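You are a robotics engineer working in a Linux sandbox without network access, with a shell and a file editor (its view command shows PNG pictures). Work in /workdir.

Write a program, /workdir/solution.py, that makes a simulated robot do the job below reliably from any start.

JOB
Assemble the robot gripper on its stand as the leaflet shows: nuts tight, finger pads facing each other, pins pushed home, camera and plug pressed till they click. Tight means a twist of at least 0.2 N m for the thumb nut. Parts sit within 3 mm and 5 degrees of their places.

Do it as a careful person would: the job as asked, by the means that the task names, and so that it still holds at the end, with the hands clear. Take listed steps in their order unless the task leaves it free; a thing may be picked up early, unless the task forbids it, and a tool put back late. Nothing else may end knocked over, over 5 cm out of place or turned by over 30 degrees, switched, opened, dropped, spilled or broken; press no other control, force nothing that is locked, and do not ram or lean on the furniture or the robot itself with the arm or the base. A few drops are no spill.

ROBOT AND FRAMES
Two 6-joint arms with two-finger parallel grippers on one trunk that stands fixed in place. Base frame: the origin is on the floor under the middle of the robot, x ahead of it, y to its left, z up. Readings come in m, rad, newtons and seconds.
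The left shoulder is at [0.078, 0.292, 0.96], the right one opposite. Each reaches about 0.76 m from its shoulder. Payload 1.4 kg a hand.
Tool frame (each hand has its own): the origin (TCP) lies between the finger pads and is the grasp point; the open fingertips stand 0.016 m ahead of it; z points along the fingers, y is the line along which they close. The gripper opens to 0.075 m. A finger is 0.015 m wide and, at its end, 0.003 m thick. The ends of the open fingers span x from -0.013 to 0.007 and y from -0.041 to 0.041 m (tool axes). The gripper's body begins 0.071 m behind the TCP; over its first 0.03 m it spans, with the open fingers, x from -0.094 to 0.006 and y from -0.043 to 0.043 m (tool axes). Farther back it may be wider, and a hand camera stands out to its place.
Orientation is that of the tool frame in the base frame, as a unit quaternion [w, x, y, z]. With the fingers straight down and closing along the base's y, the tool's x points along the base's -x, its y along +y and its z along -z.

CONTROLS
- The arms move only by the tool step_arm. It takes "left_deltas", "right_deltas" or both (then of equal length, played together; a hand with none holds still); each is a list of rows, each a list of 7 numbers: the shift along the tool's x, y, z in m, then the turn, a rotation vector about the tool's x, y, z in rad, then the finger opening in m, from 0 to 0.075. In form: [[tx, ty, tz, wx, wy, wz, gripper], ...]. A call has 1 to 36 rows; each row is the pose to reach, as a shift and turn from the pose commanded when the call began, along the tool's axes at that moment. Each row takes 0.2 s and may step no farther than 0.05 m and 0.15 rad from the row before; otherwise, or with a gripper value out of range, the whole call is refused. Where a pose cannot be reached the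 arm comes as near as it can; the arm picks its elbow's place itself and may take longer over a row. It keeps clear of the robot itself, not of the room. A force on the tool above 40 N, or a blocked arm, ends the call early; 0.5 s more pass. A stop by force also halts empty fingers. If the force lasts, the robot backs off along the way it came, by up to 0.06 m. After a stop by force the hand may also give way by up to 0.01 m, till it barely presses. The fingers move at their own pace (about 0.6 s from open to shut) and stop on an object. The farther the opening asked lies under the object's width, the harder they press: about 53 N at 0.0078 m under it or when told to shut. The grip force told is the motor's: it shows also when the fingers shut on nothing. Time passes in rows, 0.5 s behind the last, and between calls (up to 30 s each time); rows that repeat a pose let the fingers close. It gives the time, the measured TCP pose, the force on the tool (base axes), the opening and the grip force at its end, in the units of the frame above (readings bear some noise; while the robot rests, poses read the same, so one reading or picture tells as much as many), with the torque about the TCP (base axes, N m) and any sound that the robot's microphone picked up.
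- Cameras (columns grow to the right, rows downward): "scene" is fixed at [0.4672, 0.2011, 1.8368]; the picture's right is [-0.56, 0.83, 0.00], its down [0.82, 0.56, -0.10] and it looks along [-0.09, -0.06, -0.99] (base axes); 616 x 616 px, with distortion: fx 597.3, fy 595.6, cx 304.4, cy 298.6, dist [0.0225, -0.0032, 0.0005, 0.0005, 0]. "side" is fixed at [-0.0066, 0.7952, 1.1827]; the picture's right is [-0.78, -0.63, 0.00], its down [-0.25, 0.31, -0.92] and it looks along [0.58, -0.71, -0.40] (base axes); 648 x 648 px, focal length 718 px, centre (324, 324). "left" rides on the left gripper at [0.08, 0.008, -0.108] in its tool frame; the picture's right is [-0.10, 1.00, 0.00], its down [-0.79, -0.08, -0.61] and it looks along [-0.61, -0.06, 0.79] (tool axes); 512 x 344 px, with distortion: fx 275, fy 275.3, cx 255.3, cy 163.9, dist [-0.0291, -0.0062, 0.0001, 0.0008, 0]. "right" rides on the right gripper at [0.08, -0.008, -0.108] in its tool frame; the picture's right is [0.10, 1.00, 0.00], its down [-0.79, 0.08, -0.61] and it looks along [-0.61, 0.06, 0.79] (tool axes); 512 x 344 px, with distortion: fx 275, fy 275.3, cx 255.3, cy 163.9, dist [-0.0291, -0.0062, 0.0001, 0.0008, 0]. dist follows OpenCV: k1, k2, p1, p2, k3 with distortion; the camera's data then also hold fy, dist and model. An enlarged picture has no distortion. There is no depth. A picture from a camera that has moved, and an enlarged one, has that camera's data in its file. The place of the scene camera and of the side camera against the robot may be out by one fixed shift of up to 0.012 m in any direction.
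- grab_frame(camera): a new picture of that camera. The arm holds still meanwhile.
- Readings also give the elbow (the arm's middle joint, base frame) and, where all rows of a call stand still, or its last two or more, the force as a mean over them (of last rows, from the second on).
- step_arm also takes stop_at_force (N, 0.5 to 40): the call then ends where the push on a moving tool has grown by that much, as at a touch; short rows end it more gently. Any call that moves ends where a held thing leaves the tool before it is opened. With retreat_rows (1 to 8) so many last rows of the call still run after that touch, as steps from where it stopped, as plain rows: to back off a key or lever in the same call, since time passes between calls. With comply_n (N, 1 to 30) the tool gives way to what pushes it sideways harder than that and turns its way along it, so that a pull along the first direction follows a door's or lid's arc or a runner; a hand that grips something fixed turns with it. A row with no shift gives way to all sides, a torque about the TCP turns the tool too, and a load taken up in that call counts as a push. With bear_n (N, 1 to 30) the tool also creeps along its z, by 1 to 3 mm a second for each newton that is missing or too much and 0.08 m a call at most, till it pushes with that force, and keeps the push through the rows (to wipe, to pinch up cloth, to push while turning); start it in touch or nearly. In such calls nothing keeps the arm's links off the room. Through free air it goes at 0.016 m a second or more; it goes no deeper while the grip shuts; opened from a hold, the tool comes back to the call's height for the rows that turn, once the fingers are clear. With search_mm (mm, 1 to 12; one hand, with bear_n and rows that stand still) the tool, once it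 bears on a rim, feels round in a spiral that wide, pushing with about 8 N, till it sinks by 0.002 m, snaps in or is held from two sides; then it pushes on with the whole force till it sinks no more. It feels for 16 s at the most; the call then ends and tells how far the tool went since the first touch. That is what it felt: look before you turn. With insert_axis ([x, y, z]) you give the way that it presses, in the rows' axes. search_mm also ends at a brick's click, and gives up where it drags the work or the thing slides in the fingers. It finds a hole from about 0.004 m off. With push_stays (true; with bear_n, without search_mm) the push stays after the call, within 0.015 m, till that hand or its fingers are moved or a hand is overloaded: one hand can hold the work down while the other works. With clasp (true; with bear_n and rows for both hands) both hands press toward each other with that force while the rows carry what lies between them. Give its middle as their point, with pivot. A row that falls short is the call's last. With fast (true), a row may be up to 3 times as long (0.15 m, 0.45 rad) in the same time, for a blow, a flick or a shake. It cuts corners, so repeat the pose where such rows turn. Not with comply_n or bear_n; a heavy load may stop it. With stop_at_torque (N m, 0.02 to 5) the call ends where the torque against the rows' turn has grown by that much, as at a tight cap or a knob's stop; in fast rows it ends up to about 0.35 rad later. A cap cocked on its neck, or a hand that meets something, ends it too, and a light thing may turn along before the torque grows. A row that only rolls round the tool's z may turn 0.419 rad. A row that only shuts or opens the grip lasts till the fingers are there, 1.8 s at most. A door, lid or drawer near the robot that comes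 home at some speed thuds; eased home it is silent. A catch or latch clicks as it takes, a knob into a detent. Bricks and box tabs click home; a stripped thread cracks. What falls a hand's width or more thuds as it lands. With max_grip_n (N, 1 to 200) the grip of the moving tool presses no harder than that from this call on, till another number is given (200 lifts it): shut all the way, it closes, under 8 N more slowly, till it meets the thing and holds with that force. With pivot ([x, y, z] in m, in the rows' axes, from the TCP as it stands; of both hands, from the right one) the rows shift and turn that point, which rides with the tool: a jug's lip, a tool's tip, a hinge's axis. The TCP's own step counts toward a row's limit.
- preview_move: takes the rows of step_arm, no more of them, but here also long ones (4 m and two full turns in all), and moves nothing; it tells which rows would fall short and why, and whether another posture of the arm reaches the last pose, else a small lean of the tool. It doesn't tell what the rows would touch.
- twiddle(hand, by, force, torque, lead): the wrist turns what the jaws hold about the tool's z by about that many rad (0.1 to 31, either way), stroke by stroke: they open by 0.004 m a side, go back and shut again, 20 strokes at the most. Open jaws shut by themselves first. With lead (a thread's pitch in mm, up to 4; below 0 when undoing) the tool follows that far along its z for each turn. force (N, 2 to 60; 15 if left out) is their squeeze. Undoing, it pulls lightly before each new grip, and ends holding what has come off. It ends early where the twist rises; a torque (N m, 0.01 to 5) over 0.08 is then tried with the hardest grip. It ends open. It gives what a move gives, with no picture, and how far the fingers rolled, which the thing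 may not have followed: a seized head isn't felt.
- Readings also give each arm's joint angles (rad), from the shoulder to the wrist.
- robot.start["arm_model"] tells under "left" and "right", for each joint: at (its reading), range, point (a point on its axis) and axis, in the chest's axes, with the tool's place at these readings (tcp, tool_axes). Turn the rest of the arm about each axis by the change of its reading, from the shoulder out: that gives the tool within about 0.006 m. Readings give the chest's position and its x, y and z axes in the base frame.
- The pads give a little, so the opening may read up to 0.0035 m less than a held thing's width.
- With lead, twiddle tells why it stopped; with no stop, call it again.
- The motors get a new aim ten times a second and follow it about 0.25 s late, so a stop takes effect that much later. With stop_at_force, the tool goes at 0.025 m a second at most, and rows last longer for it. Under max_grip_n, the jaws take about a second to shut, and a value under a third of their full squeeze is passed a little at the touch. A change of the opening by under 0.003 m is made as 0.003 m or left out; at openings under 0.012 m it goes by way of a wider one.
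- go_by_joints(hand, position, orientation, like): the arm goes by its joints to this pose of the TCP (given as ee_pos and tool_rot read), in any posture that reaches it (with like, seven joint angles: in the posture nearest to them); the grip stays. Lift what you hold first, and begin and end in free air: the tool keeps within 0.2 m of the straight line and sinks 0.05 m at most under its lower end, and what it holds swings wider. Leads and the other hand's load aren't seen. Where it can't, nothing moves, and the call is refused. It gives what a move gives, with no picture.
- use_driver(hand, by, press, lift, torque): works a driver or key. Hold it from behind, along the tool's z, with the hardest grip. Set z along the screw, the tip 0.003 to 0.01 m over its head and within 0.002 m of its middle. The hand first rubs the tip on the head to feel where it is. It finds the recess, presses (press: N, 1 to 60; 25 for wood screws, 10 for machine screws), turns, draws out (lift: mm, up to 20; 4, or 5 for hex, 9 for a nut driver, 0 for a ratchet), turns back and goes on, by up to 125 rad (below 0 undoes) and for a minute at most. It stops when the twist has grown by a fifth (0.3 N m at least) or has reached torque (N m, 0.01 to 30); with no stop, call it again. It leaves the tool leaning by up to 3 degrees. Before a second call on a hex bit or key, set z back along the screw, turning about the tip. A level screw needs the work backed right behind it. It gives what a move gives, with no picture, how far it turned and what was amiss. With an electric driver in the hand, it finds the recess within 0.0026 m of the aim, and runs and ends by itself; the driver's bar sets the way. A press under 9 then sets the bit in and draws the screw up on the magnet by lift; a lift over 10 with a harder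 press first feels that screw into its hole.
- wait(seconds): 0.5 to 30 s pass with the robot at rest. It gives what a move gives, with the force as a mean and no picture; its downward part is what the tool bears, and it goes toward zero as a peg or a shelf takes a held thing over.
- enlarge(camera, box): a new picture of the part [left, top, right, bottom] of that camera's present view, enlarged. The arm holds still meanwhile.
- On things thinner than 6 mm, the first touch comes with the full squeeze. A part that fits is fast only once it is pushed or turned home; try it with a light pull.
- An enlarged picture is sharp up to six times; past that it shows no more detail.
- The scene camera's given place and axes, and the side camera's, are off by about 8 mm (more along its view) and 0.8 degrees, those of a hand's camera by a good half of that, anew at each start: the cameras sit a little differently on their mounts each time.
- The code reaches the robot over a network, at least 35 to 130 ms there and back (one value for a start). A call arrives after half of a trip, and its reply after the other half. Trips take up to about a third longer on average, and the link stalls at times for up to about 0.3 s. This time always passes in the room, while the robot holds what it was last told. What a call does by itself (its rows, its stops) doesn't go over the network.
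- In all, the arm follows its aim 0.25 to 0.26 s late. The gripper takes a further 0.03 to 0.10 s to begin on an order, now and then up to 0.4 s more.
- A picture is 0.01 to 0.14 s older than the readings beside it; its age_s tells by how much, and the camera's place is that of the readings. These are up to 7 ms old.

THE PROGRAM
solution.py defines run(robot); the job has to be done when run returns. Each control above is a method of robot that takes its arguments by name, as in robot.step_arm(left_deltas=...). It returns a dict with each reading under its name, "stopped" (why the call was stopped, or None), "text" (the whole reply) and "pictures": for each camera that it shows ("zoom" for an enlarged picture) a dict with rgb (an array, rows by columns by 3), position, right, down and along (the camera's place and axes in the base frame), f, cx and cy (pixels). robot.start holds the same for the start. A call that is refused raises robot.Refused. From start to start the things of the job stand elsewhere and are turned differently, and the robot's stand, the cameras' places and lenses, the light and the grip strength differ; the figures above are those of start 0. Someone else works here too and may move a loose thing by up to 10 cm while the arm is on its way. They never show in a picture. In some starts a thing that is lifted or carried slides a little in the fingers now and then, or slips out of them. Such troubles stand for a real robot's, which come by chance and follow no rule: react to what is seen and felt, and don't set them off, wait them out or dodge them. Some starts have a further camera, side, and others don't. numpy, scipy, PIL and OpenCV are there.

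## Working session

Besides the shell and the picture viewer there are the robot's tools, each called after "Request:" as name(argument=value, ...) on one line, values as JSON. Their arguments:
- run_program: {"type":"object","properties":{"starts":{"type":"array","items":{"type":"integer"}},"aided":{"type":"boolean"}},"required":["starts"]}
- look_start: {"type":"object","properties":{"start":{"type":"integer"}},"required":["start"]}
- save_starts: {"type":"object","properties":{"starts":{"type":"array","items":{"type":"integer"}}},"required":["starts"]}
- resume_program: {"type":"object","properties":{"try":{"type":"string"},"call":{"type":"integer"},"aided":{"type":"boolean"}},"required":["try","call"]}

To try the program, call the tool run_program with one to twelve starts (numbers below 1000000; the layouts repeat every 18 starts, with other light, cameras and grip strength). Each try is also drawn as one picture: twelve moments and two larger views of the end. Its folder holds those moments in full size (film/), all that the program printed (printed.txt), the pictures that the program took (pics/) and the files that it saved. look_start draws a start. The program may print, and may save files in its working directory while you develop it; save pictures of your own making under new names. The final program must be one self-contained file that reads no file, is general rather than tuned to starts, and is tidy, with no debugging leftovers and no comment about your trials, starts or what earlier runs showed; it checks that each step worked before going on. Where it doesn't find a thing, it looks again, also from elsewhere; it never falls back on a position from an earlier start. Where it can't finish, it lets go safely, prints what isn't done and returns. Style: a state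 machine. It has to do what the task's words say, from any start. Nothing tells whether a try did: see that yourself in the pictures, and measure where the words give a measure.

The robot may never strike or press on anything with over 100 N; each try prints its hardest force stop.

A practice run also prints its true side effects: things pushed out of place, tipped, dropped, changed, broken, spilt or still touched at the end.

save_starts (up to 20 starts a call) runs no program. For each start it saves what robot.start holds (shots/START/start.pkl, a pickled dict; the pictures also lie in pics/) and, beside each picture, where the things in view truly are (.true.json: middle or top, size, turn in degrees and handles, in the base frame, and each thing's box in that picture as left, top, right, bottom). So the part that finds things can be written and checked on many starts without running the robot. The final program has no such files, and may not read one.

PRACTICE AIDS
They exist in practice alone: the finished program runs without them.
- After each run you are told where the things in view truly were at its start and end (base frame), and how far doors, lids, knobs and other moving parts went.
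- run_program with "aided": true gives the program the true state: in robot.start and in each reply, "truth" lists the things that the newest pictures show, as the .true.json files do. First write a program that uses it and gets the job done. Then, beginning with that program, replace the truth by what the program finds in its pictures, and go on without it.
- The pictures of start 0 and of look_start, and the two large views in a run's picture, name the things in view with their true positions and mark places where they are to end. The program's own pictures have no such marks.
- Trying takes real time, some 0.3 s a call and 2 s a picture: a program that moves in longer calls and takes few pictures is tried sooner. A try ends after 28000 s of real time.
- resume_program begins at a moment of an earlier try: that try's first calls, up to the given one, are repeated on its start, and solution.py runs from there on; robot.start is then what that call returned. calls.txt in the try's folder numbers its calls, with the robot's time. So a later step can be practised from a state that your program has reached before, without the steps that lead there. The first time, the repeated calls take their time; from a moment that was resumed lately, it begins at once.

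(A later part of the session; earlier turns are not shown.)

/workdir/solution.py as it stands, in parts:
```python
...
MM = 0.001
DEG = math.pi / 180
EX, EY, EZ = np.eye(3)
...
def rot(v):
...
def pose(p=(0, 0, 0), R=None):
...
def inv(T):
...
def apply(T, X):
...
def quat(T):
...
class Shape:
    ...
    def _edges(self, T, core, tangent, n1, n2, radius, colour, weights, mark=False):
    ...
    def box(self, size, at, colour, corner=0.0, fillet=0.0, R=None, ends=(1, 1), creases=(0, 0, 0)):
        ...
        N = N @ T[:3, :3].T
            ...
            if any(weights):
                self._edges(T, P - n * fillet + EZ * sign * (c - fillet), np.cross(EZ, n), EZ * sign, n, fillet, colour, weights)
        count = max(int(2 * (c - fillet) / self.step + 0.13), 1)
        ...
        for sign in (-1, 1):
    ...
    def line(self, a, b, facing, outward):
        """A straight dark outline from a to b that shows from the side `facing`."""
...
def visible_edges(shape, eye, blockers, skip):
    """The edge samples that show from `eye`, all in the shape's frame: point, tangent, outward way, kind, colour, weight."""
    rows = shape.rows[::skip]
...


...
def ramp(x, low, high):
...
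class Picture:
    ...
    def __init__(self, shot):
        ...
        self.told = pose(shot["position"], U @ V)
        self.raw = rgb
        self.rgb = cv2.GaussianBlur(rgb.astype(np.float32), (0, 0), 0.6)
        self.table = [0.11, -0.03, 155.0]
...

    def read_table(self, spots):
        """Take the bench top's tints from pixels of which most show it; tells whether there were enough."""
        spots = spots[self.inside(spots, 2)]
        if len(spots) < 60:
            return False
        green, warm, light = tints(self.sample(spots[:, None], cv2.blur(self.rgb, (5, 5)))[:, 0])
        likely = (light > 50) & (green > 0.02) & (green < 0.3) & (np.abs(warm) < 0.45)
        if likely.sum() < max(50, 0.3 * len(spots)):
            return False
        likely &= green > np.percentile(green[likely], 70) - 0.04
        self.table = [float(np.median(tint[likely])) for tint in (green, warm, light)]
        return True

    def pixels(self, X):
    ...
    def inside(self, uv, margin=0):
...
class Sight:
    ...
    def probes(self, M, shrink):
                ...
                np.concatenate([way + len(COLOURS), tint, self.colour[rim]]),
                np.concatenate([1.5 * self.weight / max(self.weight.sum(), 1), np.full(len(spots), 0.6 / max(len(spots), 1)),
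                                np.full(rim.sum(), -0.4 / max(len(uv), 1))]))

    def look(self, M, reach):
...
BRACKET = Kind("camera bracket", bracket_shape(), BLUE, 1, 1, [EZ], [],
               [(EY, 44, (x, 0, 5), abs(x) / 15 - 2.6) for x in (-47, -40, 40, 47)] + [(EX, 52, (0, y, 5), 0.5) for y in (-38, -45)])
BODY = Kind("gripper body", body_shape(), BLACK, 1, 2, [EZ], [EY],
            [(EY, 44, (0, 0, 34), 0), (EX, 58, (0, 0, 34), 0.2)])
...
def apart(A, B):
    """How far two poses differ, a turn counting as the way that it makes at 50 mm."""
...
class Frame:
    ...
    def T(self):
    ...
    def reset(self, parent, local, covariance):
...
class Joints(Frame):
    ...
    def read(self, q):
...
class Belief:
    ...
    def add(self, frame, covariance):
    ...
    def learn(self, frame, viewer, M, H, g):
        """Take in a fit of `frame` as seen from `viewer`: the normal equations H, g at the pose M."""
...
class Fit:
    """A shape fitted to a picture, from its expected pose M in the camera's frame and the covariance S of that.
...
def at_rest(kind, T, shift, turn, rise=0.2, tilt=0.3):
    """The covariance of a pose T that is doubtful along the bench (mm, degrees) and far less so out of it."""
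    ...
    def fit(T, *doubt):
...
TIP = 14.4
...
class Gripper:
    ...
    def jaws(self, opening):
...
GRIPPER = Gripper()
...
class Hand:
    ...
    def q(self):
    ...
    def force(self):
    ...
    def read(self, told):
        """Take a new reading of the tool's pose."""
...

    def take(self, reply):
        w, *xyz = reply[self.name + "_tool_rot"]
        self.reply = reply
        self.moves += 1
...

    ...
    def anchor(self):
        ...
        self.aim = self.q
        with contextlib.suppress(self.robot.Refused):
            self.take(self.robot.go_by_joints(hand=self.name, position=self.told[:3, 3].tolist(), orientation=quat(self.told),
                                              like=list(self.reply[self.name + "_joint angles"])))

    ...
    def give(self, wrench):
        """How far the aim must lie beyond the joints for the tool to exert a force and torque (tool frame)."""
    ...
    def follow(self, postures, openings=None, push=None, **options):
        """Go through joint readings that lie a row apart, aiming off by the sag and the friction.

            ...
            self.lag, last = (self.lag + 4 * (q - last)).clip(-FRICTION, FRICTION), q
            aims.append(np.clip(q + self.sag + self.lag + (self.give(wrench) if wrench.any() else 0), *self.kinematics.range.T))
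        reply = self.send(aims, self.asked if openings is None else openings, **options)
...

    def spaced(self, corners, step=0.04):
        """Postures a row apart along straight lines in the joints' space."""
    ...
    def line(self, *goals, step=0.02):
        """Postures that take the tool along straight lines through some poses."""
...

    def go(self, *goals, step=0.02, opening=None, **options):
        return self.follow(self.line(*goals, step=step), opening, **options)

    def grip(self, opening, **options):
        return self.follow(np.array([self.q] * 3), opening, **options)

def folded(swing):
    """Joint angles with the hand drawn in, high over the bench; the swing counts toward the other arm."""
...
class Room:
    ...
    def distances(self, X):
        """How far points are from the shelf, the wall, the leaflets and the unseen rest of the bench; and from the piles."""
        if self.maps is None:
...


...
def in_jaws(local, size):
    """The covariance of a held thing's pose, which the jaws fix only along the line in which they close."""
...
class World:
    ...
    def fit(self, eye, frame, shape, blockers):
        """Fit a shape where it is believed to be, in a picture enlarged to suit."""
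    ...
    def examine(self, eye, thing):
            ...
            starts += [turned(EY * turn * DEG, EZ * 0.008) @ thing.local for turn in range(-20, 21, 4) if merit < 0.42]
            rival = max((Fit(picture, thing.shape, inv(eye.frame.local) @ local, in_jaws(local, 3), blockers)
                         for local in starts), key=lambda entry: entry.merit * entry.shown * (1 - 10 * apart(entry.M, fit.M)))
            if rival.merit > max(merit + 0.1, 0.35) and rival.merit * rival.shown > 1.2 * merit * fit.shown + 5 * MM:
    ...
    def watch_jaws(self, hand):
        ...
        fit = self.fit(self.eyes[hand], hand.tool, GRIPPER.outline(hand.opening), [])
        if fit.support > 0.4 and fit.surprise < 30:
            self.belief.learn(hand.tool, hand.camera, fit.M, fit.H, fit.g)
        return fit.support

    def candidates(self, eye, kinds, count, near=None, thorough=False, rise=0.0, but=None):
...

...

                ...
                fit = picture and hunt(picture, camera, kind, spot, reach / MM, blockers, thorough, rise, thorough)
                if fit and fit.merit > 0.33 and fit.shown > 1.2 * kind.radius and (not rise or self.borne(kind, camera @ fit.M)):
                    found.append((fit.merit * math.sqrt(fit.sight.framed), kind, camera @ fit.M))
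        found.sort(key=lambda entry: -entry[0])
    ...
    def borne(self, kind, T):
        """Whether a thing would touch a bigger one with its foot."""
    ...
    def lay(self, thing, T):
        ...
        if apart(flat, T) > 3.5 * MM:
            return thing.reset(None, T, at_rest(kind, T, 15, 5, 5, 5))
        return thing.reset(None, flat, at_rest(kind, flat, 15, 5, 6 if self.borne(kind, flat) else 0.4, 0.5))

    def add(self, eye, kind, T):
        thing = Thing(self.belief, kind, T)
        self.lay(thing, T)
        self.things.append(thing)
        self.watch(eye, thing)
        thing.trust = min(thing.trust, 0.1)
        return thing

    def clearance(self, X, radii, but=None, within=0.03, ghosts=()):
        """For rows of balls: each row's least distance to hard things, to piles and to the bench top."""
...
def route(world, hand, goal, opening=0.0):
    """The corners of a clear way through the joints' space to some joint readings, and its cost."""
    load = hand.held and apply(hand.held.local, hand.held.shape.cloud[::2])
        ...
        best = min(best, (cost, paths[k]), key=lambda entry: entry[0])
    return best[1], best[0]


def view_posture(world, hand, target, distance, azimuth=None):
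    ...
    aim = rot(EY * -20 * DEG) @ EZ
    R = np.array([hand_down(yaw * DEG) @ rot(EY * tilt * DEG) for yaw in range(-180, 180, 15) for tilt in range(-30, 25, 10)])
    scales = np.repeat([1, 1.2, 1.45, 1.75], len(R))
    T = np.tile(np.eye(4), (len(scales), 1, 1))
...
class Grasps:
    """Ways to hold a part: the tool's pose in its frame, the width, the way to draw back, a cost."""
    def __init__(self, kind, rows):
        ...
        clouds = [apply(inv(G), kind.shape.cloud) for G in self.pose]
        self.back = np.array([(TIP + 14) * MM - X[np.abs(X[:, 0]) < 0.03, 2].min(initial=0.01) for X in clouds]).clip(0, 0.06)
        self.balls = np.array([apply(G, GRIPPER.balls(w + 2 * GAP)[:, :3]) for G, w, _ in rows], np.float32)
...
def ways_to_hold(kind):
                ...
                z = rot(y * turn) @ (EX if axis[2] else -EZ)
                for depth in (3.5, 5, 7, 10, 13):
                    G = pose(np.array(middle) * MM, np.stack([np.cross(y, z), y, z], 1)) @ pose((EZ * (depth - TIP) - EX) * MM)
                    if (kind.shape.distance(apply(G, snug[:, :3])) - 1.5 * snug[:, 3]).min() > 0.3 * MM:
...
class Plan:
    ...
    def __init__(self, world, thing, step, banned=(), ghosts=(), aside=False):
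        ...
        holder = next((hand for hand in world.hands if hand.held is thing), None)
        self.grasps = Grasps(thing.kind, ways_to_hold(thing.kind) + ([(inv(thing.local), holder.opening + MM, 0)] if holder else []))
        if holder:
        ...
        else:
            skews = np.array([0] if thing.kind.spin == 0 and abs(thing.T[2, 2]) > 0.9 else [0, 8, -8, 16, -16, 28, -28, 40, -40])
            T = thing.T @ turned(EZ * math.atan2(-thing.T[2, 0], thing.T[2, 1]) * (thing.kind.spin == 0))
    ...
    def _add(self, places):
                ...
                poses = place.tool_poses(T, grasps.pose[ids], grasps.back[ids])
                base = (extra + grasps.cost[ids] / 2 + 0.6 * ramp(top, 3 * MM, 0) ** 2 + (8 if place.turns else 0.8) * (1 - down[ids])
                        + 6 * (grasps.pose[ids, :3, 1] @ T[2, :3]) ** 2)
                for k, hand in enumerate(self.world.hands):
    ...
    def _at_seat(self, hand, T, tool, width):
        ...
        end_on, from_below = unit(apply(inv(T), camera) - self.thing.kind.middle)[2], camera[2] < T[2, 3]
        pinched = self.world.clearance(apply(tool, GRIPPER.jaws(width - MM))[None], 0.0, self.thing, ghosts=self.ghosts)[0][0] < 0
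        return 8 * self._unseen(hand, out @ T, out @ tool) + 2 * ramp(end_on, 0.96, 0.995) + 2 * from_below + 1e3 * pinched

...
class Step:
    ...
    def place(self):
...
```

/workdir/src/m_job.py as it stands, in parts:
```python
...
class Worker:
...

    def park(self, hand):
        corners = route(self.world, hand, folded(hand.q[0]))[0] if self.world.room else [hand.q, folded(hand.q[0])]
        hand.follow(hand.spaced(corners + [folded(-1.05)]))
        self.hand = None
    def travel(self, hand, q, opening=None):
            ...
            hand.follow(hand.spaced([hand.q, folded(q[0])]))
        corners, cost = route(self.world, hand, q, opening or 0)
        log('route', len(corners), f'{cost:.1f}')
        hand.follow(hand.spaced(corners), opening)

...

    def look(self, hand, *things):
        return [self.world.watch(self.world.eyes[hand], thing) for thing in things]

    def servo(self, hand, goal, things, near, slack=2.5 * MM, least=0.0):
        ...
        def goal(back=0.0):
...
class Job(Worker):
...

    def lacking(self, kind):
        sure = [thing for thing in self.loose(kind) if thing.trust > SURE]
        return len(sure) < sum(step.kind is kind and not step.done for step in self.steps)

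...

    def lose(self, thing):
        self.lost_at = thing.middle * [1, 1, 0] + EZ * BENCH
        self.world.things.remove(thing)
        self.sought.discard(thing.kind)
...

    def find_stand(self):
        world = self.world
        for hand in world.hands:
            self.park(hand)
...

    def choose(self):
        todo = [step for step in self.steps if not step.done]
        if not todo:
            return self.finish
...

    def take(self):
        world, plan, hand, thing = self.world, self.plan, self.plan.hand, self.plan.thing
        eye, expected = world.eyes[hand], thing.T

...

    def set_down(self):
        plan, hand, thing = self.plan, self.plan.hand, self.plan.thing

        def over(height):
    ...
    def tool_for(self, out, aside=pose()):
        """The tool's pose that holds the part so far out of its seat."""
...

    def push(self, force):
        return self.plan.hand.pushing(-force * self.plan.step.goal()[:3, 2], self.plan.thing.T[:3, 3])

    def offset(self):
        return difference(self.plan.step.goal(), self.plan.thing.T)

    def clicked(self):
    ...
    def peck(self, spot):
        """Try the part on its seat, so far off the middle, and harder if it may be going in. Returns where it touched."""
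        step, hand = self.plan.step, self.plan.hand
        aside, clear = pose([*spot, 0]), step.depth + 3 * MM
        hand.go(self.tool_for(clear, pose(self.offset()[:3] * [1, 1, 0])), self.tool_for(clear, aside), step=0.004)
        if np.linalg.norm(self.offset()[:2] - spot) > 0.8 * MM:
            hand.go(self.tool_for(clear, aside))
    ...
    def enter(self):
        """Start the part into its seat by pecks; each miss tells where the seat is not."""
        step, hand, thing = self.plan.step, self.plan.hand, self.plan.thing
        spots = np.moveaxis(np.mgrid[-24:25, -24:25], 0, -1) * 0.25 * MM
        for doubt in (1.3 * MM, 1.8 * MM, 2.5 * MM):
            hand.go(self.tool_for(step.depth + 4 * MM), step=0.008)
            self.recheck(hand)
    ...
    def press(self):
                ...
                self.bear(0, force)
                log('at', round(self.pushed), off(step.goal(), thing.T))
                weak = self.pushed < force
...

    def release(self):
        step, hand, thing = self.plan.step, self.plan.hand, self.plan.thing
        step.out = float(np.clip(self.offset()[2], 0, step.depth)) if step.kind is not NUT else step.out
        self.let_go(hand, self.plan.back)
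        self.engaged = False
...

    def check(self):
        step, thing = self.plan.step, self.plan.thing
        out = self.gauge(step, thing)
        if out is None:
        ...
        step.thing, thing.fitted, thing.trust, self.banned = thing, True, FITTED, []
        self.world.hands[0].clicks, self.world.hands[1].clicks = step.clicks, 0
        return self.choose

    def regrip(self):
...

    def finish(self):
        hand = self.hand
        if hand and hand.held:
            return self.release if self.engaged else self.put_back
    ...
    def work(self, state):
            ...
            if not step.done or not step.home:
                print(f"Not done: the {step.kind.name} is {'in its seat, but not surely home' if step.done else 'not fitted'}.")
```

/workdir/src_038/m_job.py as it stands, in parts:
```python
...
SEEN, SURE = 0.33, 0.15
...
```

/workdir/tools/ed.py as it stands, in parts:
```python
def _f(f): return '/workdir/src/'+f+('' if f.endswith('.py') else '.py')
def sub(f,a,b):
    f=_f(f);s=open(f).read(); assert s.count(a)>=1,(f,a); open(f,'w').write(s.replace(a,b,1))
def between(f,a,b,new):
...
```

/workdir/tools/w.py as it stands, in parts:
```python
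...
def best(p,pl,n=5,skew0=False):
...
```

```bash
cd /workdir; export OMP_NUM_THREADS=1; python3 - <<'E'
exec(open('/workdir/tools/ed.py').read())
sub('c_model','''                self._edges(T, P - n * fillet + EZ * sign * (c - fillet), np.cross(EZ, n), EZ * sign, n, fillet, colour, weights)''',
'''                core = P - n * fillet + EZ * sign * (c - fillet)
                self._edges(T, core, np.cross(EZ, n), EZ * sign, n, fillet, colour, weights)''')
sub('c_model','''"""The edge samples that show from `eye`, all in the shape's frame: point, tangent, outward way, kind, colour, weight."""''','''"""The edge samples that show from `eye`, in the shape's frame: point, tangent, outward way, kind, colour, weight."""''')
sub('d_pic','''                np.concatenate([1.5 * self.weight / max(self.weight.sum(), 1), np.full(len(spots), 0.6 / max(len(spots), 1)),
''','''                np.concatenate([1.5 * self.weight / max(self.weight.sum(), 1),
                                np.full(len(spots), 0.6 / max(len(spots), 1)),
''')
sub('d_pic','''        self.raw = rgb
''','''        self.raw = rgb  #dev
''')
sub('d_pic','''pixels of which most show it; tells whether there were enough."""
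        spots = spots[self.inside(spots, 2)]
        if len(spots) < 60:
            return False''','''pixels of which most show it, if there are enough."""
        spots = spots[self.inside(spots, 2)]
        if len(spots) < 60:
            return''')
sub('d_pic','''        if likely.sum() < max(50, 0.3 * len(spots)):
            return False
        likely &= green > np.percentile(green[likely], 70) - 0.04
        self.table = [float(np.median(tint[likely])) for tint in (green, warm, light)]
        return True
''','''        if likely.sum() >= max(50, 0.3 * len(spots)):
            likely &= green > np.percentile(green[likely], 70) - 0.04
            self.table = [float(np.median(tint[likely])) for tint in (green, warm, light)]
''')
sub('e_parts',''' for x in (-47, -40, 40, 47)] + [(EX, 52''',''' for x in (-47, -40, 40, 47)]
               + [(EX, 52''')
sub('h_hand','''            self.take(self.robot.go_by_joints(hand=self.name, position=self.told[:3, 3].tolist(), orientation=quat(self.told),
                                              like=list(self.reply[self.name + "_joint angles"])))''','''            self.take(self.robot.go_by_joints(hand=self.name, position=self.told[:3, 3].tolist(),
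                                              orientation=quat(self.told), like=list(self.reply[self.name + "_joint angles"])))''')
sub('h_hand','''        with contextlib.suppress(self.robot.Refused):
            self.take(self.robot.go_by_joints(hand=self.name, position=self.told[:3, 3].tolist(),
                                              orientation=quat(self.told), like=list(self.reply[self.name + "_joint angles"])))''','''        position, like = self.told[:3, 3].tolist(), list(self.reply[self.name + "_joint angles"])
        with contextlib.suppress(self.robot.Refused):
            self.take(self.robot.go_by_joints(hand=self.name, position=position, orientation=quat(self.told), like=like))''')
sub('h_hand','''            aims.append(np.clip(q + self.sag + self.lag + (self.give(wrench) if wrench.any() else 0), *self.kinematics.range.T))''','''            beyond = self.sag + self.lag + (self.give(wrench) if wrench.any() else 0)
            aims.append(np.clip(q + beyond, *self.kinematics.range.T))''')
sub('i_room','''"""How far points are from the shelf, the wall, the leaflets and the unseen rest of the bench; and from the piles."""''','''"""How far points are from the shelf, the wall, the leaflets and the unseen rest of the bench; and from piles."""''')
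sub('j_world','''            rival = max((Fit(picture, thing.shape, inv(eye.frame.local) @ local, in_jaws(local, 3), blockers)
                         for local in starts), key=lambda entry: entry.merit * entry.shown * (1 - 10 * apart(entry.M, fit.M)))''','''            fits = [Fit(picture, thing.shape, inv(eye.frame.local) @ local, in_jaws(local, 3), blockers) for local in starts]
            rival = max(fits, key=lambda entry: entry.merit * entry.shown * (1 - 10 * apart(entry.M, fit.M)))''')
sub('j_world','''                if fit and fit.merit > 0.33 and fit.shown > 1.2 * kind.radius and (not rise or self.borne(kind, camera @ fit.M)):
''','''                if (fit and fit.merit > SEEN and fit.shown > 1.2 * kind.radius
                        and (not rise or self.borne(kind, camera @ fit.M))):
''')
sub('j_world','''        if fit.support > 0.4 and fit.surprise < 30:
            self.belief.learn(hand.tool, hand.camera, fit.M, fit.H, fit.g)
        return fit.support
''','''        if fit and fit.support > 0.4 and fit.surprise < 30:
            self.belief.learn(hand.tool, hand.camera, fit.M, fit.H, fit.g)
''')
sub('k_plan','''rot(EY * tilt * DEG) for yaw in range(-180, 180, 15) for tilt''','''rot(EY * tilt * DEG)
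                  for yaw in range(-180, 180, 15) for tilt''')
sub('k_plan','''        self.back = np.array([(TIP + 14) * MM - X[np.abs(X[:, 0]) < 0.03, 2].min(initial=0.01) for X in clouds]).clip(0, 0.06)''','''        nearest = np.array([X[np.abs(X[:, 0]) < 0.03, 2].min(initial=0.01) for X in clouds])
        self.back = ((TIP + 14) * MM - nearest).clip(0, 0.06)''')
sub('k_plan','''                for depth in (3.5, 5, 7, 10, 13):
                    G = pose(np.array(middle) * MM, np.stack([np.cross(y, z), y, z], 1)) @ pose((EZ * (depth - TIP) - EX) * MM)''','''                grip = pose(np.array(middle) * MM, np.stack([np.cross(y, z), y, z], 1))
                for depth in (3.5, 5, 7, 10, 13):
                    G = grip @ pose((EZ * (depth - TIP) - EX) * MM)''')
sub('k_plan','''        self.grasps = Grasps(thing.kind, ways_to_hold(thing.kind) + ([(inv(thing.local), holder.opening + MM, 0)] if holder else []))''','''        present = [(inv(thing.local), holder.opening + MM, 0)] if holder else []
        self.grasps = Grasps(thing.kind, ways_to_hold(thing.kind) + present)''')
sub('k_plan','''            skews = np.array([0] if thing.kind.spin == 0 and abs(thing.T[2, 2]) > 0.9 else [0, 8, -8, 16, -16, 28, -28, 40, -40])''','''            round_from_above = thing.kind.spin == 0 and abs(thing.T[2, 2]) > 0.9
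            skews = np.array([0] if round_from_above else [0, 8, -8, 16, -16, 28, -28, 40, -40])''')
sub('k_plan','''                base = (extra + grasps.cost[ids] / 2 + 0.6 * ramp(top, 3 * MM, 0) ** 2 + (8 if place.turns else 0.8) * (1 - down[ids])
                        + 6 *''','''                base = (extra + grasps.cost[ids] / 2 + 0.6 * ramp(top, 3 * MM, 0) ** 2
                        + (8 if place.turns else 0.8) * (1 - down[ids]) + 6 *''')
sub('k_plan','''        pinched = self.world.clearance(apply(tool, GRIPPER.jaws(width - MM))[None], 0.0, self.thing, ghosts=self.ghosts)[0][0] < 0
''','''        jaws = apply(tool, GRIPPER.jaws(width - MM))
        pinched = self.world.clearance(jaws[None], 0.0, self.thing, ghosts=self.ghosts)[0][0] < 0
''')
sub('k_plan','''way through the joints' space to some joint readings, and its cost."""''','''way through the joints' space to some joint readings."""''')
sub('k_plan','''    return best[1], best[0]
''','''    log('route', len(best[1]), f'{best[0]:.1f}')
    return best[1]
''')
sub('m_job','''route(self.world, hand, folded(hand.q[0]))[0] if''','''route(self.world, hand, folded(hand.q[0])) if''')
sub('m_job','''        corners, cost = route(self.world, hand, q, opening or 0)
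        log('route', len(corners), f'{cost:.1f}')
        hand.follow(hand.spaced(corners), opening)''','''        hand.follow(hand.spaced(route(self.world, hand, q, opening or 0)), opening)''')
sub('m_job','''                print(f"Not done: the {step.kind.name} is {'in its seat, but not surely home' if step.done else 'not fitted'}.")''','''                how = "in its seat, but not surely home" if step.done else "not fitted"
                print(f"Not done: the {step.kind.name} is {how}.")''')
sub('m_job','''        step, hand, thing = self.plan.step, self.plan.hand, self.plan.thing
        self.pushed = 1
        hand.go(self.tool_for(0), step=0.004, push=self.push(self.pushed))
        log('at', off(step.goal(), thing.T))''','''        step, hand = self.plan.step, self.plan.hand
        self.pushed = 1
        hand.go(self.tool_for(0), step=0.004, push=self.push(self.pushed))
        log('at', off(step.goal(), self.plan.thing.T))''')
sub('m_job','''                log('at', round(self.pushed), off(step.goal(), thing.T))''','''                log('at', round(self.pushed), off(step.goal(), self.plan.thing.T))''')
sub('m_job','''    def release(self):
        step, hand, thing = self.plan.step, self.plan.hand, self.plan.thing
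''','''    def release(self):
        """Let go of the part in its seat."""
        step, hand = self.plan.step, self.plan.hand
''')
sub('m_job','''    def park(self, hand):
''','''    def park(self, hand):
        """Fold an arm away to its own side."""
''')
sub('m_job','''    def look(self, hand, *things):
''','''    def look(self, hand, *things):
        """Look at some things with a hand's camera; returns how well each showed."""
''')
sub('m_job','''    def lacking(self, kind):
''','''    def lacking(self, kind):
        """Whether fewer parts of a kind are known for sure than are still needed."""
''')
sub('m_job','''    def lose(self, thing):
''','''    def lose(self, thing):
        """Forget a part that is not where it was believed to be, so that it is searched for."""
''')
sub('m_job','''    def find_stand(self):
''','''    def find_stand(self):
        """Find the stand from above, or else with a hand's camera; the room is mapped round it."""
''')
sub('m_job','''    def choose(self):
''','''    def choose(self):
        """Decide on the next part to move, and how."""
''')
sub('m_job','''    def take(self):
''','''    def take(self):
        """Go to the part, make sure that it still lies as planned, grip it and lift it."""
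''')
sub('m_job','''    def set_down(self):
''','''    def set_down(self):
        """Set the part down on the bench, and see how it has come to rest."""
''')
sub('m_job','''    def check(self):
''','''    def check(self):
        """A step is done once the part is seen home in its seat, and has clicked or come tight where it should."""
''')
sub('m_job','''    def finish(self):
''','''    def finish(self):
        """Let go safely of whatever is still held, and get the hand clear."""
''')
sub('m_job','''    def offset(self):
''','''    def offset(self):
        """Where the part is in the frame of its seat."""
''')
sub('m_job','''    def push(self, force):
''','''    def push(self, force):
        """The wrench that pushes the part into its seat with a force."""
''')
sub('m_job','''        self.world.hands[0].clicks, self.world.hands[1].clicks = step.clicks, 0
''','''        self.world.hands[0].clicks, self.world.hands[1].clicks = step.clicks, 0
        print(f"The {step.kind.name} is in its seat.")
''')
sub('h_hand','''    def go(self, *goals, step=0.02, opening=None, **options):
        return self.follow(self.line(*goals, step=step), opening, **options)

    def grip(self, opening, **options):
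''','''    def go(self, *goals, step=0.02, **options):
        """Move the tool along straight lines through some poses."""
        return self.follow(self.line(*goals, step=step), **options)

    def grip(self, opening, **options):
        """Move the jaws while the arm stays where it is."""
''')
sub('h_hand','''    def take(self, reply):
''','''    def take(self, reply):
        """Take in the robot's reply to a move: the readings, and the clicks that were heard."""
''')
sub('j_world','''    def add(self, eye, kind, T):
''','''    def add(self, eye, kind, T):
        """Take note of a new find, which is not trusted yet."""
''')
sub('j_world','''        thing.trust = min(thing.trust, 0.1)
        return thing
''','''        thing.trust = min(thing.trust, 0.1)
''')
sub('j_world','''            return thing.reset(None, T, at_rest(kind, T, 15, 5, 5, 5))
        return thing.reset(None, flat,''','''            thing.reset(None, T, at_rest(kind, T, 15, 5, 5, 5))
        else:
            thing.reset(None, flat,''')
E
grep -n "opening=" src/m_job.py; grep -n "\.add(" src/*.py; python3 tools/final.py; awk 'length>124 {print FNR": "$0}' solution.py; python3 -c "import solution"
```

```text
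17:    def travel(self, hand, q, opening=None):
src/f_belief.py:26:        self.at = belief.add(self, covariance)
src/m_job.py:84:                        world.add(eye, kind, T)
src/m_job.py:256:                self.sought.add(kind)
used once: ['run']
dev words: []
2809 lines; longest 125 over 125: 0
1647:             fits = [Fit(picture, thing.shape, inv(eye.frame.local) @ local, in_jaws(local, 3), blockers) for local in starts]
```

Request:
run_program(starts=[98,90,91,93,96,100,103,105,92,95,99,107])

```text
start 98: the program ran to its end; ended at 1284 s after 1371 calls; force stops 1, the hardest at 40 N; side effects: none; picture: runs/041_start98/film.png
truly, at the start (base frame, m): spacer plate middle [0.362, 0.294, 0.726], turned 92.0 degrees; camera bracket middle [0.383, -0.097, 0.725], turned -95.0 degrees; gripper body middle [0.634, 0.39, 0.753], turned 14.0 degrees; padded finger middle [0.461, 0.309, 0.754], turned 50.0 degrees; lock pin middle [0.561, -0.031, 0.727], turned -109.0 degrees; padded finger middle [0.559, 0.081, 0.754], turned -107.0 degrees; lock pin middle [0.49, -0.049, 0.727], turned -95.0 degrees; thumb nut middle [0.381, 0.024, 0.733], turned 177.0 degrees; thumb nut middle [0.454, 0.227, 0.733], turned 86.0 degrees; wrist camera middle [0.558, 0.165, 0.736], turned -156.0 degrees; link plug middle [0.54, -0.187, 0.727], turned -83.0 degrees; stem middle [0.38, -0.335, 0.744], turned -90.0 degrees; pop shield middle [0.5, -0.309, 0.812], turned -90.0 degrees; shock cradle middle [0.39, -0.255, 0.74], turned -90.0 degrees; cast foot middle [0.458, -0.44, 0.735], turned -90.0 degrees; microphone body middle [0.385, -0.645, 0.755], turned -90.0 degrees
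truly, at the end (base frame, m): spacer plate middle [0.485, 0.11, 0.768], turned 90.0 degrees; camera bracket middle [0.458, 0.11, 0.779], turned -90.0 degrees; gripper body middle [0.485, 0.11, 0.817], turned -90.0 degrees; padded finger middle [0.485, 0.125, 0.864], turned -90.0 degrees; lock pin middle [0.561, -0.031, 0.727], turned -109.0 degrees; padded finger middle [0.562, 0.078, 0.729], turned -99.0 degrees; lock pin middle [0.49, -0.049, 0.727], turned -95.0 degrees; thumb nut middle [0.485, 0.167, 0.805], turned -17.0 degrees; thumb nut middle [0.485, 0.053, 0.805], turned -123.0 degrees; wrist camera middle [0.444, 0.396, 0.736], turned -90.0 degrees; link plug middle [0.54, -0.187, 0.727], turned -83.0 degrees; stem middle [0.38, -0.335, 0.744], turned -90.0 degrees; shock cradle middle [0.39, -0.255, 0.74], turned -90.0 degrees; pop shield middle [0.5, -0.309, 0.812], turned -90.0 degrees; cast foot middle [0.458, -0.44, 0.735], turned -90.0 degrees; microphone body middle [0.385, -0.645, 0.755], turned -90.0 degrees
The spacer plate is in its seat.
The camera bracket is in its seat.
Mishap in enter: something holds the hand back
Mishap in enter: something holds the hand back
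Mishap in enter: something holds the hand back
Mishap in enter: something holds the hand back
Mishap in enter: something holds the hand back
Mishap in enter: something holds the hand back
Mishap in enter: something holds the hand back
Mishap in enter: something holds the hand back
The gripper body is in its seat.
The thumb nut is in its seat.
The thumb nut is in its seat.
The padded finger is in its seat.
Mishap in take: stopped in row 1 (left hand): the force on the tool passed its limit at 40 N (the readings are from after the stop); the commanded pose is now the measured one
Not done: the padded finger is not fitted.
Not done: the lock pin is not fitted.
Not done: the lock pin is not fitted.
Not done: the wrist camera is not fitted.
Not done: the link plug is not fitted.

start 90: the program ran to its end; ended at 1254 s after 1260 calls; force stops 0; side effects: none; picture: runs/041_start90/film.png
truly, at the start (base frame, m): spacer plate middle [0.4, 0.417, 0.726], turned -7.0 degrees; camera bracket middle [0.389, -0.04, 0.725], turned 3.0 degrees; gripper body middle [0.431, 0.261, 0.753], turned -99.0 degrees; padded finger middle [0.411, 0.126, 0.754], turned 141.0 degrees; lock pin middle [0.564, -0.01, 0.727], turned -71.0 degrees; padded finger middle [0.692, 0.403, 0.754], turned 162.0 degrees; lock pin middle [0.562, -0.07, 0.727], turned -103.0 degrees; thumb nut middle [0.363, 0.254, 0.733], turned -11.0 degrees; thumb nut middle [0.556, -0.13, 0.733], turned 170.0 degrees; wrist camera middle [0.551, 0.172, 0.736], turned -168.0 degrees; link plug middle [0.507, -0.204, 0.727], turned 125.0 degrees; stem middle [0.38, -0.335, 0.744], turned -90.0 degrees; pop shield middle [0.5, -0.309, 0.812], turned -90.0 degrees; cast foot middle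 [0.458, -0.44, 0.735], turned -90.0 degrees; microphone body middle [0.385, -0.645, 0.755], turned -90.0 degrees; shock cradle middle [0.39, -0.255, 0.74], turned -90.0 degrees
truly, at the end (base frame, m): spacer plate middle [0.485, 0.11, 0.768], turned -90.0 degrees; camera bracket middle [0.458, 0.11, 0.779], turned -90.0 degrees; gripper body middle [0.485, 0.11, 0.817], turned 90.0 degrees; padded finger middle [0.485, 0.125, 0.864], turned -90.0 degrees; lock pin middle [0.474, 0.093, 0.84], turned -90.0 degrees; padded finger middle [0.485, 0.094, 0.864], turned 90.0 degrees; lock pin middle [0.474, 0.127, 0.84], turned -90.0 degrees; thumb nut middle [0.485, 0.167, 0.805], turned 129.0 degrees; thumb nut middle [0.485, 0.053, 0.805], turned -116.0 degrees; wrist camera middle [0.429, 0.11, 0.795], turned -90.0 degrees; link plug middle [0.43, 0.095, 0.818], turned 160.0 degrees; stem middle [0.38, -0.335, 0.744], turned -90.0 degrees; shock cradle middle [0.39, -0.255, 0.74], turned -90.0 degrees; pop shield middle [0.5, -0.309, 0.812], turned -90.0 degrees; cast foot middle [0.458, -0.44, 0.735], turned -90.0 degrees; microphone body middle [0.385, -0.645, 0.755], turned -90.0 degrees
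The spacer plate is in its seat.
The camera bracket is in its seat.
Mishap in enter: something holds the hand back
Mishap in enter: something holds the hand back
Mishap in enter: something holds the hand back
The gripper body is in its seat.
The thumb nut is in its seat.
The thumb nut is in its seat.
The padded finger is in its seat.
The padded finger is in its seat.
The lock pin is in its seat.
The lock pin is in its seat.
The wrist camera is in its seat.
The link plug is in its seat.

start 91: the program ran to its end; ended at 1280 s after 1290 calls; force stops 0; side effects: none; picture: runs/041_start91/film.png
truly, at the start (base frame, m): spacer plate middle [0.349, 0.205, 0.726], turned -87.0 degrees; camera bracket middle [0.384, -0.134, 0.725], turned -98.0 degrees; gripper body middle [0.456, 0.187, 0.753], turned -95.0 degrees; padded finger middle [0.585, 0.045, 0.754], turned 5.0 degrees; lock pin middle [0.487, -0.128, 0.727], turned -64.0 degrees; padded finger middle [0.359, 0.312, 0.754], turned -7.0 degrees; lock pin middle [0.504, -0.192, 0.727], turned -84.0 degrees; thumb nut middle [0.571, -0.007, 0.733], turned 68.0 degrees; thumb nut middle [0.354, -0.297, 0.733], turned 174.0 degrees; wrist camera middle [0.536, 0.078, 0.738], turned -70.0 degrees; link plug middle [0.575, -0.324, 0.727], turned 130.0 degrees; shock cradle middle [0.39, -0.355, 0.74], turned -90.0 degrees; pop shield middle [0.5, -0.409, 0.812], turned -90.0 degrees; battery middle [0.5, -0.343, 0.749], turned -90.0 degrees; stem middle [0.38, -0.435, 0.744], turned -90.0 degrees; leaflet middle [0.669, 0.01, 0.867], turned -90.0 degrees
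truly, at the end (base frame, m): spacer plate middle [0.485, 0.01, 0.768], turned -90.0 degrees; camera bracket middle [0.458, 0.01, 0.779], turned -90.0 degrees; gripper body middle [0.485, 0.01, 0.817], turned -90.0 degrees; padded finger middle [0.485, -0.006, 0.864], turned 90.0 degrees; lock pin middle [0.473, -0.007, 0.84], turned -90.0 degrees; padded finger middle [0.485, 0.026, 0.864], turned -90.0 degrees; lock pin middle [0.474, 0.027, 0.84], turned -90.0 degrees; thumb nut middle [0.485, -0.047, 0.805], turned 81.0 degrees; thumb nut middle [0.485, 0.067, 0.805], turned 146.0 degrees; wrist camera middle [0.429, 0.01, 0.795], turned -90.0 degrees; link plug middle [0.429, -0.005, 0.818], turned 150.0 degrees; stem middle [0.38, -0.435, 0.744], turned -90.0 degrees; shock cradle middle [0.39, -0.355, 0.74], turned -90.0 degrees; water bottle middle [0.48, 0.6, 0.95], turned -90.0 degrees; pop shield middle [0.5, -0.409, 0.812], turned -90.0 degrees; cast foot middle [0.458, -0.54, 0.735], turned -90.0 degrees
The spacer plate is in its seat.
The camera bracket is in its seat.
Mishap in enter: something holds the hand back
Mishap in enter: something holds the hand back
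Mishap in enter: something holds the hand back
The gripper body is in its seat.
The thumb nut is in its seat.
The thumb nut is in its seat.
The padded finger is in its seat.
The padded finger is in its seat.
The lock pin is in its seat.
The lock pin is in its seat.
The wrist camera is in its seat.
The link plug is in its seat.

start 93: the program ran to its end; ended at 1155 s after 1565 calls; force stops 0; side effects: grip body is still touched; picture: runs/041_start93/film.png
truly, at the start (base frame, m): spacer plate middle [0.408, 0.185, 0.726], turned -85.0 degrees; camera bracket middle [0.443, -0.254, 0.725], turned 58.0 degrees; gripper body middle [0.507, 0.2, 0.753], turned 68.0 degrees; padded finger middle [0.532, 0.092, 0.754], turned 54.0 degrees; lock pin middle [0.59, -0.187, 0.727], turned -93.0 degrees; padded finger middle [0.71, 0.271, 0.754], turned -116.0 degrees; lock pin middle [0.567, -0.235, 0.727], turned -76.0 degrees; thumb nut middle [0.607, -0.108, 0.733], turned 84.0 degrees; thumb nut middle [0.486, -0.139, 0.733], turned 4.0 degrees; wrist camera middle [0.428, 0.017, 0.736], turned -177.0 degrees; link plug middle [0.468, 0.074, 0.727], turned 126.0 degrees; water bottle middle [0.53, 0.55, 0.95], turned -90.0 degrees; shock cradle middle [0.44, -0.405, 0.74], turned -90.0 degrees; battery middle [0.55, -0.393, 0.749], turned -90.0 degrees; calculator middle [0.53, 0.75, 0.858], turned -100.0 degrees; pop shield middle [0.55, -0.459, 0.812], turned -90.0 degrees
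truly, at the end (base frame, m): spacer plate middle [0.535, -0.04, 0.768], turned -90.0 degrees; camera bracket middle [0.508, -0.04, 0.779], turned -90.0 degrees; gripper body middle [0.535, -0.04, 0.825], turned -90.0 degrees; padded finger middle [0.532, 0.092, 0.754], turned 54.0 degrees; lock pin middle [0.59, -0.187, 0.727], turned -93.0 degrees; padded finger middle [0.71, 0.271, 0.754], turned -116.0 degrees; lock pin middle [0.567, -0.235, 0.727], turned -76.0 degrees; thumb nut middle [0.607, -0.108, 0.733], turned 84.0 degrees; thumb nut middle [0.486, -0.139, 0.733], turned 4.0 degrees; wrist camera middle [0.428, 0.017, 0.736], turned -177.0 degrees; link plug middle [0.468, 0.074, 0.727], turned 126.0 degrees; leaflet middle [0.707, -0.053, 0.867], turned -91.0 degrees; battery middle [0.55, -0.393, 0.749], turned -90.0 degrees; shock cradle middle [0.44, -0.405, 0.74], turned -90.0 degrees; water bottle middle [0.53, 0.55, 0.95], turned -90.0 degrees; pop shield middle [0.55, -0.459, 0.812], turned -90.0 degrees
The spacer plate is in its seat.
The camera bracket is in its seat.
Mishap in enter: something holds the hand back
Mishap in enter: something holds the hand back
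Mishap in enter: something holds the hand back
Mishap in enter: something holds the hand back
Mishap in enter: something holds the hand back
Mishap in enter: something holds the hand back
Mishap in enter: something holds the hand back
Mishap in enter: something holds the hand back
Mishap in enter: something holds the hand back
Mishap in enter: something holds the hand back
Mishap in enter: something holds the hand back
Mishap in enter: something holds the hand back
Mishap in enter: something holds the hand back
Mishap in enter: something holds the hand back
Mishap in enter: something holds the hand back
Mishap in enter: something holds the hand back
Mishap in enter: something holds the hand back
Mishap in enter: something holds the hand back
Mishap in enter: something holds the hand back
Mishap in enter: something holds the hand back
Mishap in enter: something holds the hand back
Mishap in enter: something holds the hand back
Mishap in enter: something holds the hand back
Mishap in enter: something holds the hand back
Mishap in enter: something holds the hand back
Mishap in enter: something holds the hand back
Mishap in enter: something holds the hand back
Mishap in enter: something holds the hand back
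Mishap in enter: something holds the hand back
Mishap in enter: something holds the hand back
Mishap in enter: something holds the hand back
Mishap in enter: something holds the hand back
Mishap in enter: something holds the hand back
Mishap in set_down: the gripper body has shifted in the jaws
Mishap in enter: something holds the hand back
Mishap in enter: something holds the hand back
Mishap in enter: something holds the hand back
Mishap in enter: something holds the hand back
Mishap in enter: something holds the hand back
Mishap in enter: something holds the hand back
Not done: the gripper body is not fitted.
Not done: the thumb nut is not fitted.
Not done: the thumb nut is not fitted.
Not done: the padded finger is not fitted.
Not done: the padded finger is not fitted.
Not done: the lock pin is not fitted.
Not done: the lock pin is not fitted.
Not done: the wrist camera is not fitted.
Not done: the link plug is not fitted.

start 96: the program ran to its end; ended at 1490 s after 1485 calls; force stops 0; side effects: none; picture: runs/041_start96/film.png
truly, at the start (base frame, m): spacer plate middle [0.424, 0.075, 0.726], turned -91.0 degrees; camera bracket middle [0.405, -0.233, 0.725], turned 102.0 degrees; gripper body middle [0.497, 0.226, 0.753], turned 15.0 degrees; padded finger middle [0.482, -0.002, 0.754], turned -29.0 degrees; lock pin middle [0.523, -0.236, 0.727], turned -97.0 degrees; padded finger middle [0.563, -0.154, 0.754], turned 76.0 degrees; lock pin middle [0.547, -0.297, 0.727], turned -93.0 degrees; thumb nut middle [0.487, 0.087, 0.733], turned -68.0 degrees; thumb nut middle [0.398, -0.09, 0.733], turned 10.0 degrees; wrist camera middle [0.352, 0.096, 0.736], turned 93.0 degrees; link plug middle [0.686, -0.353, 0.727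], turned 53.0 degrees; shock cradle middle [0.39, -0.455, 0.74], turned -90.0 degrees; battery middle [0.5, -0.443, 0.749], turned -90.0 degrees; pop shield middle [0.5, -0.509, 0.812], turned -90.0 degrees; stem middle [0.38, -0.535, 0.744], turned -90.0 degrees; leaflet middle [0.672, -0.042, 0.867], turned -90.0 degrees
truly, at the end (base frame, m): spacer plate middle [0.485, -0.09, 0.768], turned -90.0 degrees; camera bracket middle [0.458, -0.09, 0.779], turned -90.0 degrees; gripper body middle [0.485, -0.09, 0.817], turned -90.0 degrees; padded finger middle [0.485, -0.105, 0.864], turned 90.0 degrees; lock pin middle [0.473, -0.073, 0.84], turned -90.0 degrees; padded finger middle [0.485, -0.075, 0.864], turned -90.0 degrees; lock pin middle [0.473, -0.107, 0.84], turned -90.0 degrees; thumb nut middle [0.485, -0.147, 0.805], turned -30.0 degrees; thumb nut middle [0.485, -0.033, 0.805], turned -108.0 degrees; wrist camera middle [0.429, -0.09, 0.795], turned -90.0 degrees; link plug middle [0.429, -0.105, 0.818], turned -176.0 degrees; shock cradle middle [0.39, -0.455, 0.74], turned -90.0 degrees; stem middle [0.38, -0.535, 0.744], turned -90.0 degrees; pop shield middle [0.5, -0.509, 0.812], turned -90.0 degrees; battery middle [0.5, -0.443, 0.749], turned -90.0 degrees; headphones middle [0.53, 0.52, 1.259], turned -110.0 degrees
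The spacer plate is in its seat.
The camera bracket is in its seat.
Mishap in enter: something holds the hand back
Mishap in enter: something holds the hand back
Mishap in enter: something holds the hand back
Mishap in enter: something holds the hand back
The gripper body is in its seat.
The thumb nut is in its seat.
The thumb nut is in its seat.
The padded finger is in its seat.
The padded finger is in its seat.
The lock pin is in its seat.
The lock pin is in its seat.
The wrist camera is in its seat.
The link plug is in its seat.

start 100: the program ran to its end; ended at 1194 s after 1713 calls; force stops 0; side effects: grip body is still touched; picture: runs/041_start100/film.png
truly, at the start (base frame, m): spacer plate middle [0.364, 0.149, 0.726], turned -87.0 degrees; camera bracket middle [0.364, -0.193, 0.725], turned -127.0 degrees; gripper body middle [0.445, 0.155, 0.753], turned -91.0 degrees; padded finger middle [0.337, 0.298, 0.754], turned -155.0 degrees; lock pin middle [0.496, -0.071, 0.727], turned -84.0 degrees; padded finger middle [0.552, 0.019, 0.754], turned 91.0 degrees; lock pin middle [0.547, -0.127, 0.727], turned -86.0 degrees; thumb nut middle [0.395, -0.013, 0.733], turned -71.0 degrees; thumb nut middle [0.557, 0.07, 0.733], turned -162.0 degrees; wrist camera middle [0.613, 0.314, 0.736], turned 33.0 degrees; link plug middle [0.486, -0.134, 0.727], turned 161.0 degrees; shock cradle middle [0.39, -0.355, 0.74], turned -90.0 degrees; battery middle [0.5, -0.343, 0.749], turned -90.0 degrees; pop shield middle [0.5, -0.409, 0.812], turned -90.0 degrees; leaflet middle [0.669, 0.01, 0.867], turned -90.0 degrees; stem middle [0.38, -0.435, 0.744], turned -90.0 degrees
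truly, at the end (base frame, m): spacer plate middle [0.485, 0.01, 0.768], turned -90.0 degrees; camera bracket middle [0.458, 0.01, 0.779], turned -90.0 degrees; gripper body middle [0.485, 0.009, 0.818], turned 90.0 degrees; padded finger middle [0.337, 0.298, 0.754], turned -155.0 degrees; lock pin middle [0.496, -0.071, 0.727], turned -84.0 degrees; padded finger middle [0.552, 0.019, 0.754], turned 91.0 degrees; lock pin middle [0.547, -0.127, 0.727], turned -86.0 degrees; thumb nut middle [0.395, -0.013, 0.733], turned -71.0 degrees; thumb nut middle [0.557, 0.07, 0.733], turned -162.0 degrees; wrist camera middle [0.613, 0.314, 0.736], turned 33.0 degrees; link plug middle [0.486, -0.134, 0.727], turned 161.0 degrees; leaflet middle [0.669, 0.01, 0.867], turned -90.0 degrees; battery middle [0.5, -0.343, 0.749], turned -90.0 degrees; stem middle [0.38, -0.435, 0.744], turned -90.0 degrees; shock cradle middle [0.39, -0.355, 0.74], turned -90.0 degrees; pop shield middle [0.5, -0.409, 0.812], turned -90.0 degrees
The spacer plate is in its seat.
The camera bracket is in its seat.
Mishap in enter: something holds the hand back
Mishap in enter: something holds the hand back
Mishap in enter: something holds the hand back
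Mishap in enter: something holds the hand back
Mishap in enter: something holds the hand back
Mishap in enter: something holds the hand back
Mishap in enter: something holds the hand back
Mishap in enter: something holds the hand back
Mishap in enter: something holds the hand back
Mishap in enter: something holds the hand back
Mishap in enter: something holds the hand back
Mishap in enter: something holds the hand back
Mishap in enter: something holds the hand back
Mishap in enter: something holds the hand back
Mishap in enter: something holds the hand back
Mishap in enter: something holds the hand back
Mishap in enter: something holds the hand back
Mishap in enter: something holds the hand back
Mishap in enter: something holds the hand back
Mishap in enter: something holds the hand back
Mishap in enter: something holds the hand back
Mishap in enter: something holds the hand back
Mishap in enter: something holds the hand back
Mishap in enter: something holds the hand back
Mishap in enter: something holds the hand back
Mishap in enter: something holds the hand back
Mishap in enter: something holds the hand back
Mishap in enter: something holds the hand back
Mishap in enter: something holds the hand back
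Mishap in enter: something holds the hand back
Mishap in enter: something holds the hand back
Mishap in enter: something holds the hand back
Mishap in enter: something holds the hand back
Mishap in enter: something holds the hand back
Mishap in enter: something holds the hand back
Mishap in enter: something holds the hand back
Mishap in enter: something holds the hand back
Mishap in enter: something holds the hand back
Mishap in enter: something holds the hand back
Mishap in enter: something holds the hand back
Not done: the gripper body is not fitted.
Not done: the thumb nut is not fitted.
Not done: the thumb nut is not fitted.
Not done: the padded finger is not fitted.
Not done: the padded finger is not fitted.
Not done: the lock pin is not fitted.
Not done: the lock pin is not fitted.
Not done: the wrist camera is not fitted.
Not done: the link plug is not fitted.

start 103: the program ran to its end; ended at 1534 s after 1487 calls; force stops 0; side effects: none; picture: runs/041_start103/film.png
truly, at the start (base frame, m): spacer plate middle [0.383, 0.278, 0.726], turned -88.0 degrees; camera bracket middle [0.392, -0.09, 0.725], turned 86.0 degrees; gripper body middle [0.46, 0.208, 0.753], turned -96.0 degrees; padded finger middle [0.36, 0.16, 0.754], turned -52.0 degrees; lock pin middle [0.499, -0.067, 0.727], turned -103.0 degrees; padded finger middle [0.627, 0.311, 0.754], turned -64.0 degrees; lock pin middle [0.504, -0.149, 0.727], turned -58.0 degrees; thumb nut middle [0.35, 0.379, 0.733], turned 96.0 degrees; thumb nut middle [0.56, 0.071, 0.733], turned -77.0 degrees; wrist camera middle [0.565, 0.384, 0.736], turned -126.0 degrees; link plug middle [0.382, 0.08, 0.727], turned 21.0 degrees; shock cradle middle [0.39, -0.305, 0.74],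 turned -90.0 degrees; battery middle [0.5, -0.293, 0.749], turned -90.0 degrees; pop shield middle [0.5, -0.359, 0.812], turned -90.0 degrees; leaflet middle [0.659, 0.059, 0.867], turned -89.0 degrees; stem middle [0.38, -0.385, 0.744], turned -90.0 degrees
truly, at the end (base frame, m): spacer plate middle [0.485, 0.06, 0.768], turned 90.0 degrees; camera bracket middle [0.458, 0.06, 0.779], turned -90.0 degrees; gripper body middle [0.485, 0.06, 0.817], turned -90.0 degrees; padded finger middle [0.485, 0.075, 0.864], turned -90.0 degrees; lock pin middle [0.474, 0.077, 0.84], turned -90.0 degrees; padded finger middle [0.485, 0.044, 0.864], turned 90.0 degrees; lock pin middle [0.474, 0.043, 0.84], turned -90.0 degrees; thumb nut middle [0.485, 0.003, 0.805], turned -53.0 degrees; thumb nut middle [0.485, 0.117, 0.805], turned -134.0 degrees; wrist camera middle [0.429, 0.06, 0.795], turned -90.0 degrees; link plug middle [0.429, 0.045, 0.818], turned -115.0 degrees; stem middle [0.38, -0.385, 0.744], turned -90.0 degrees; shock cradle middle [0.39, -0.305, 0.74], turned -90.0 degrees; pop shield middle [0.5, -0.359, 0.812], turned -90.0 degrees; cast foot middle [0.459, -0.49, 0.735], turned -90.0 degrees
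The spacer plate is in its seat.
The camera bracket is in its seat.
Mishap in enter: something holds the hand back
Mishap in enter: something holds the hand back
Mishap in enter: something holds the hand back
Mishap in enter: something holds the hand back
Mishap in enter: something holds the hand back
Mishap in enter: something holds the hand back
Mishap in enter: something holds the hand back
Mishap in enter: something holds the hand back
The gripper body is in its seat.
The thumb nut is in its seat.
The thumb nut is in its seat.
The padded finger is in its seat.
The padded finger is in its seat.
The lock pin is in its seat.
The lock pin is in its seat.
The wrist camera is in its seat.
The link plug is in its seat.

start 105: the program ran to its end; ended at 1716 s after 1916 calls; force stops 0; side effects: none; picture: runs/041_start105/film.png
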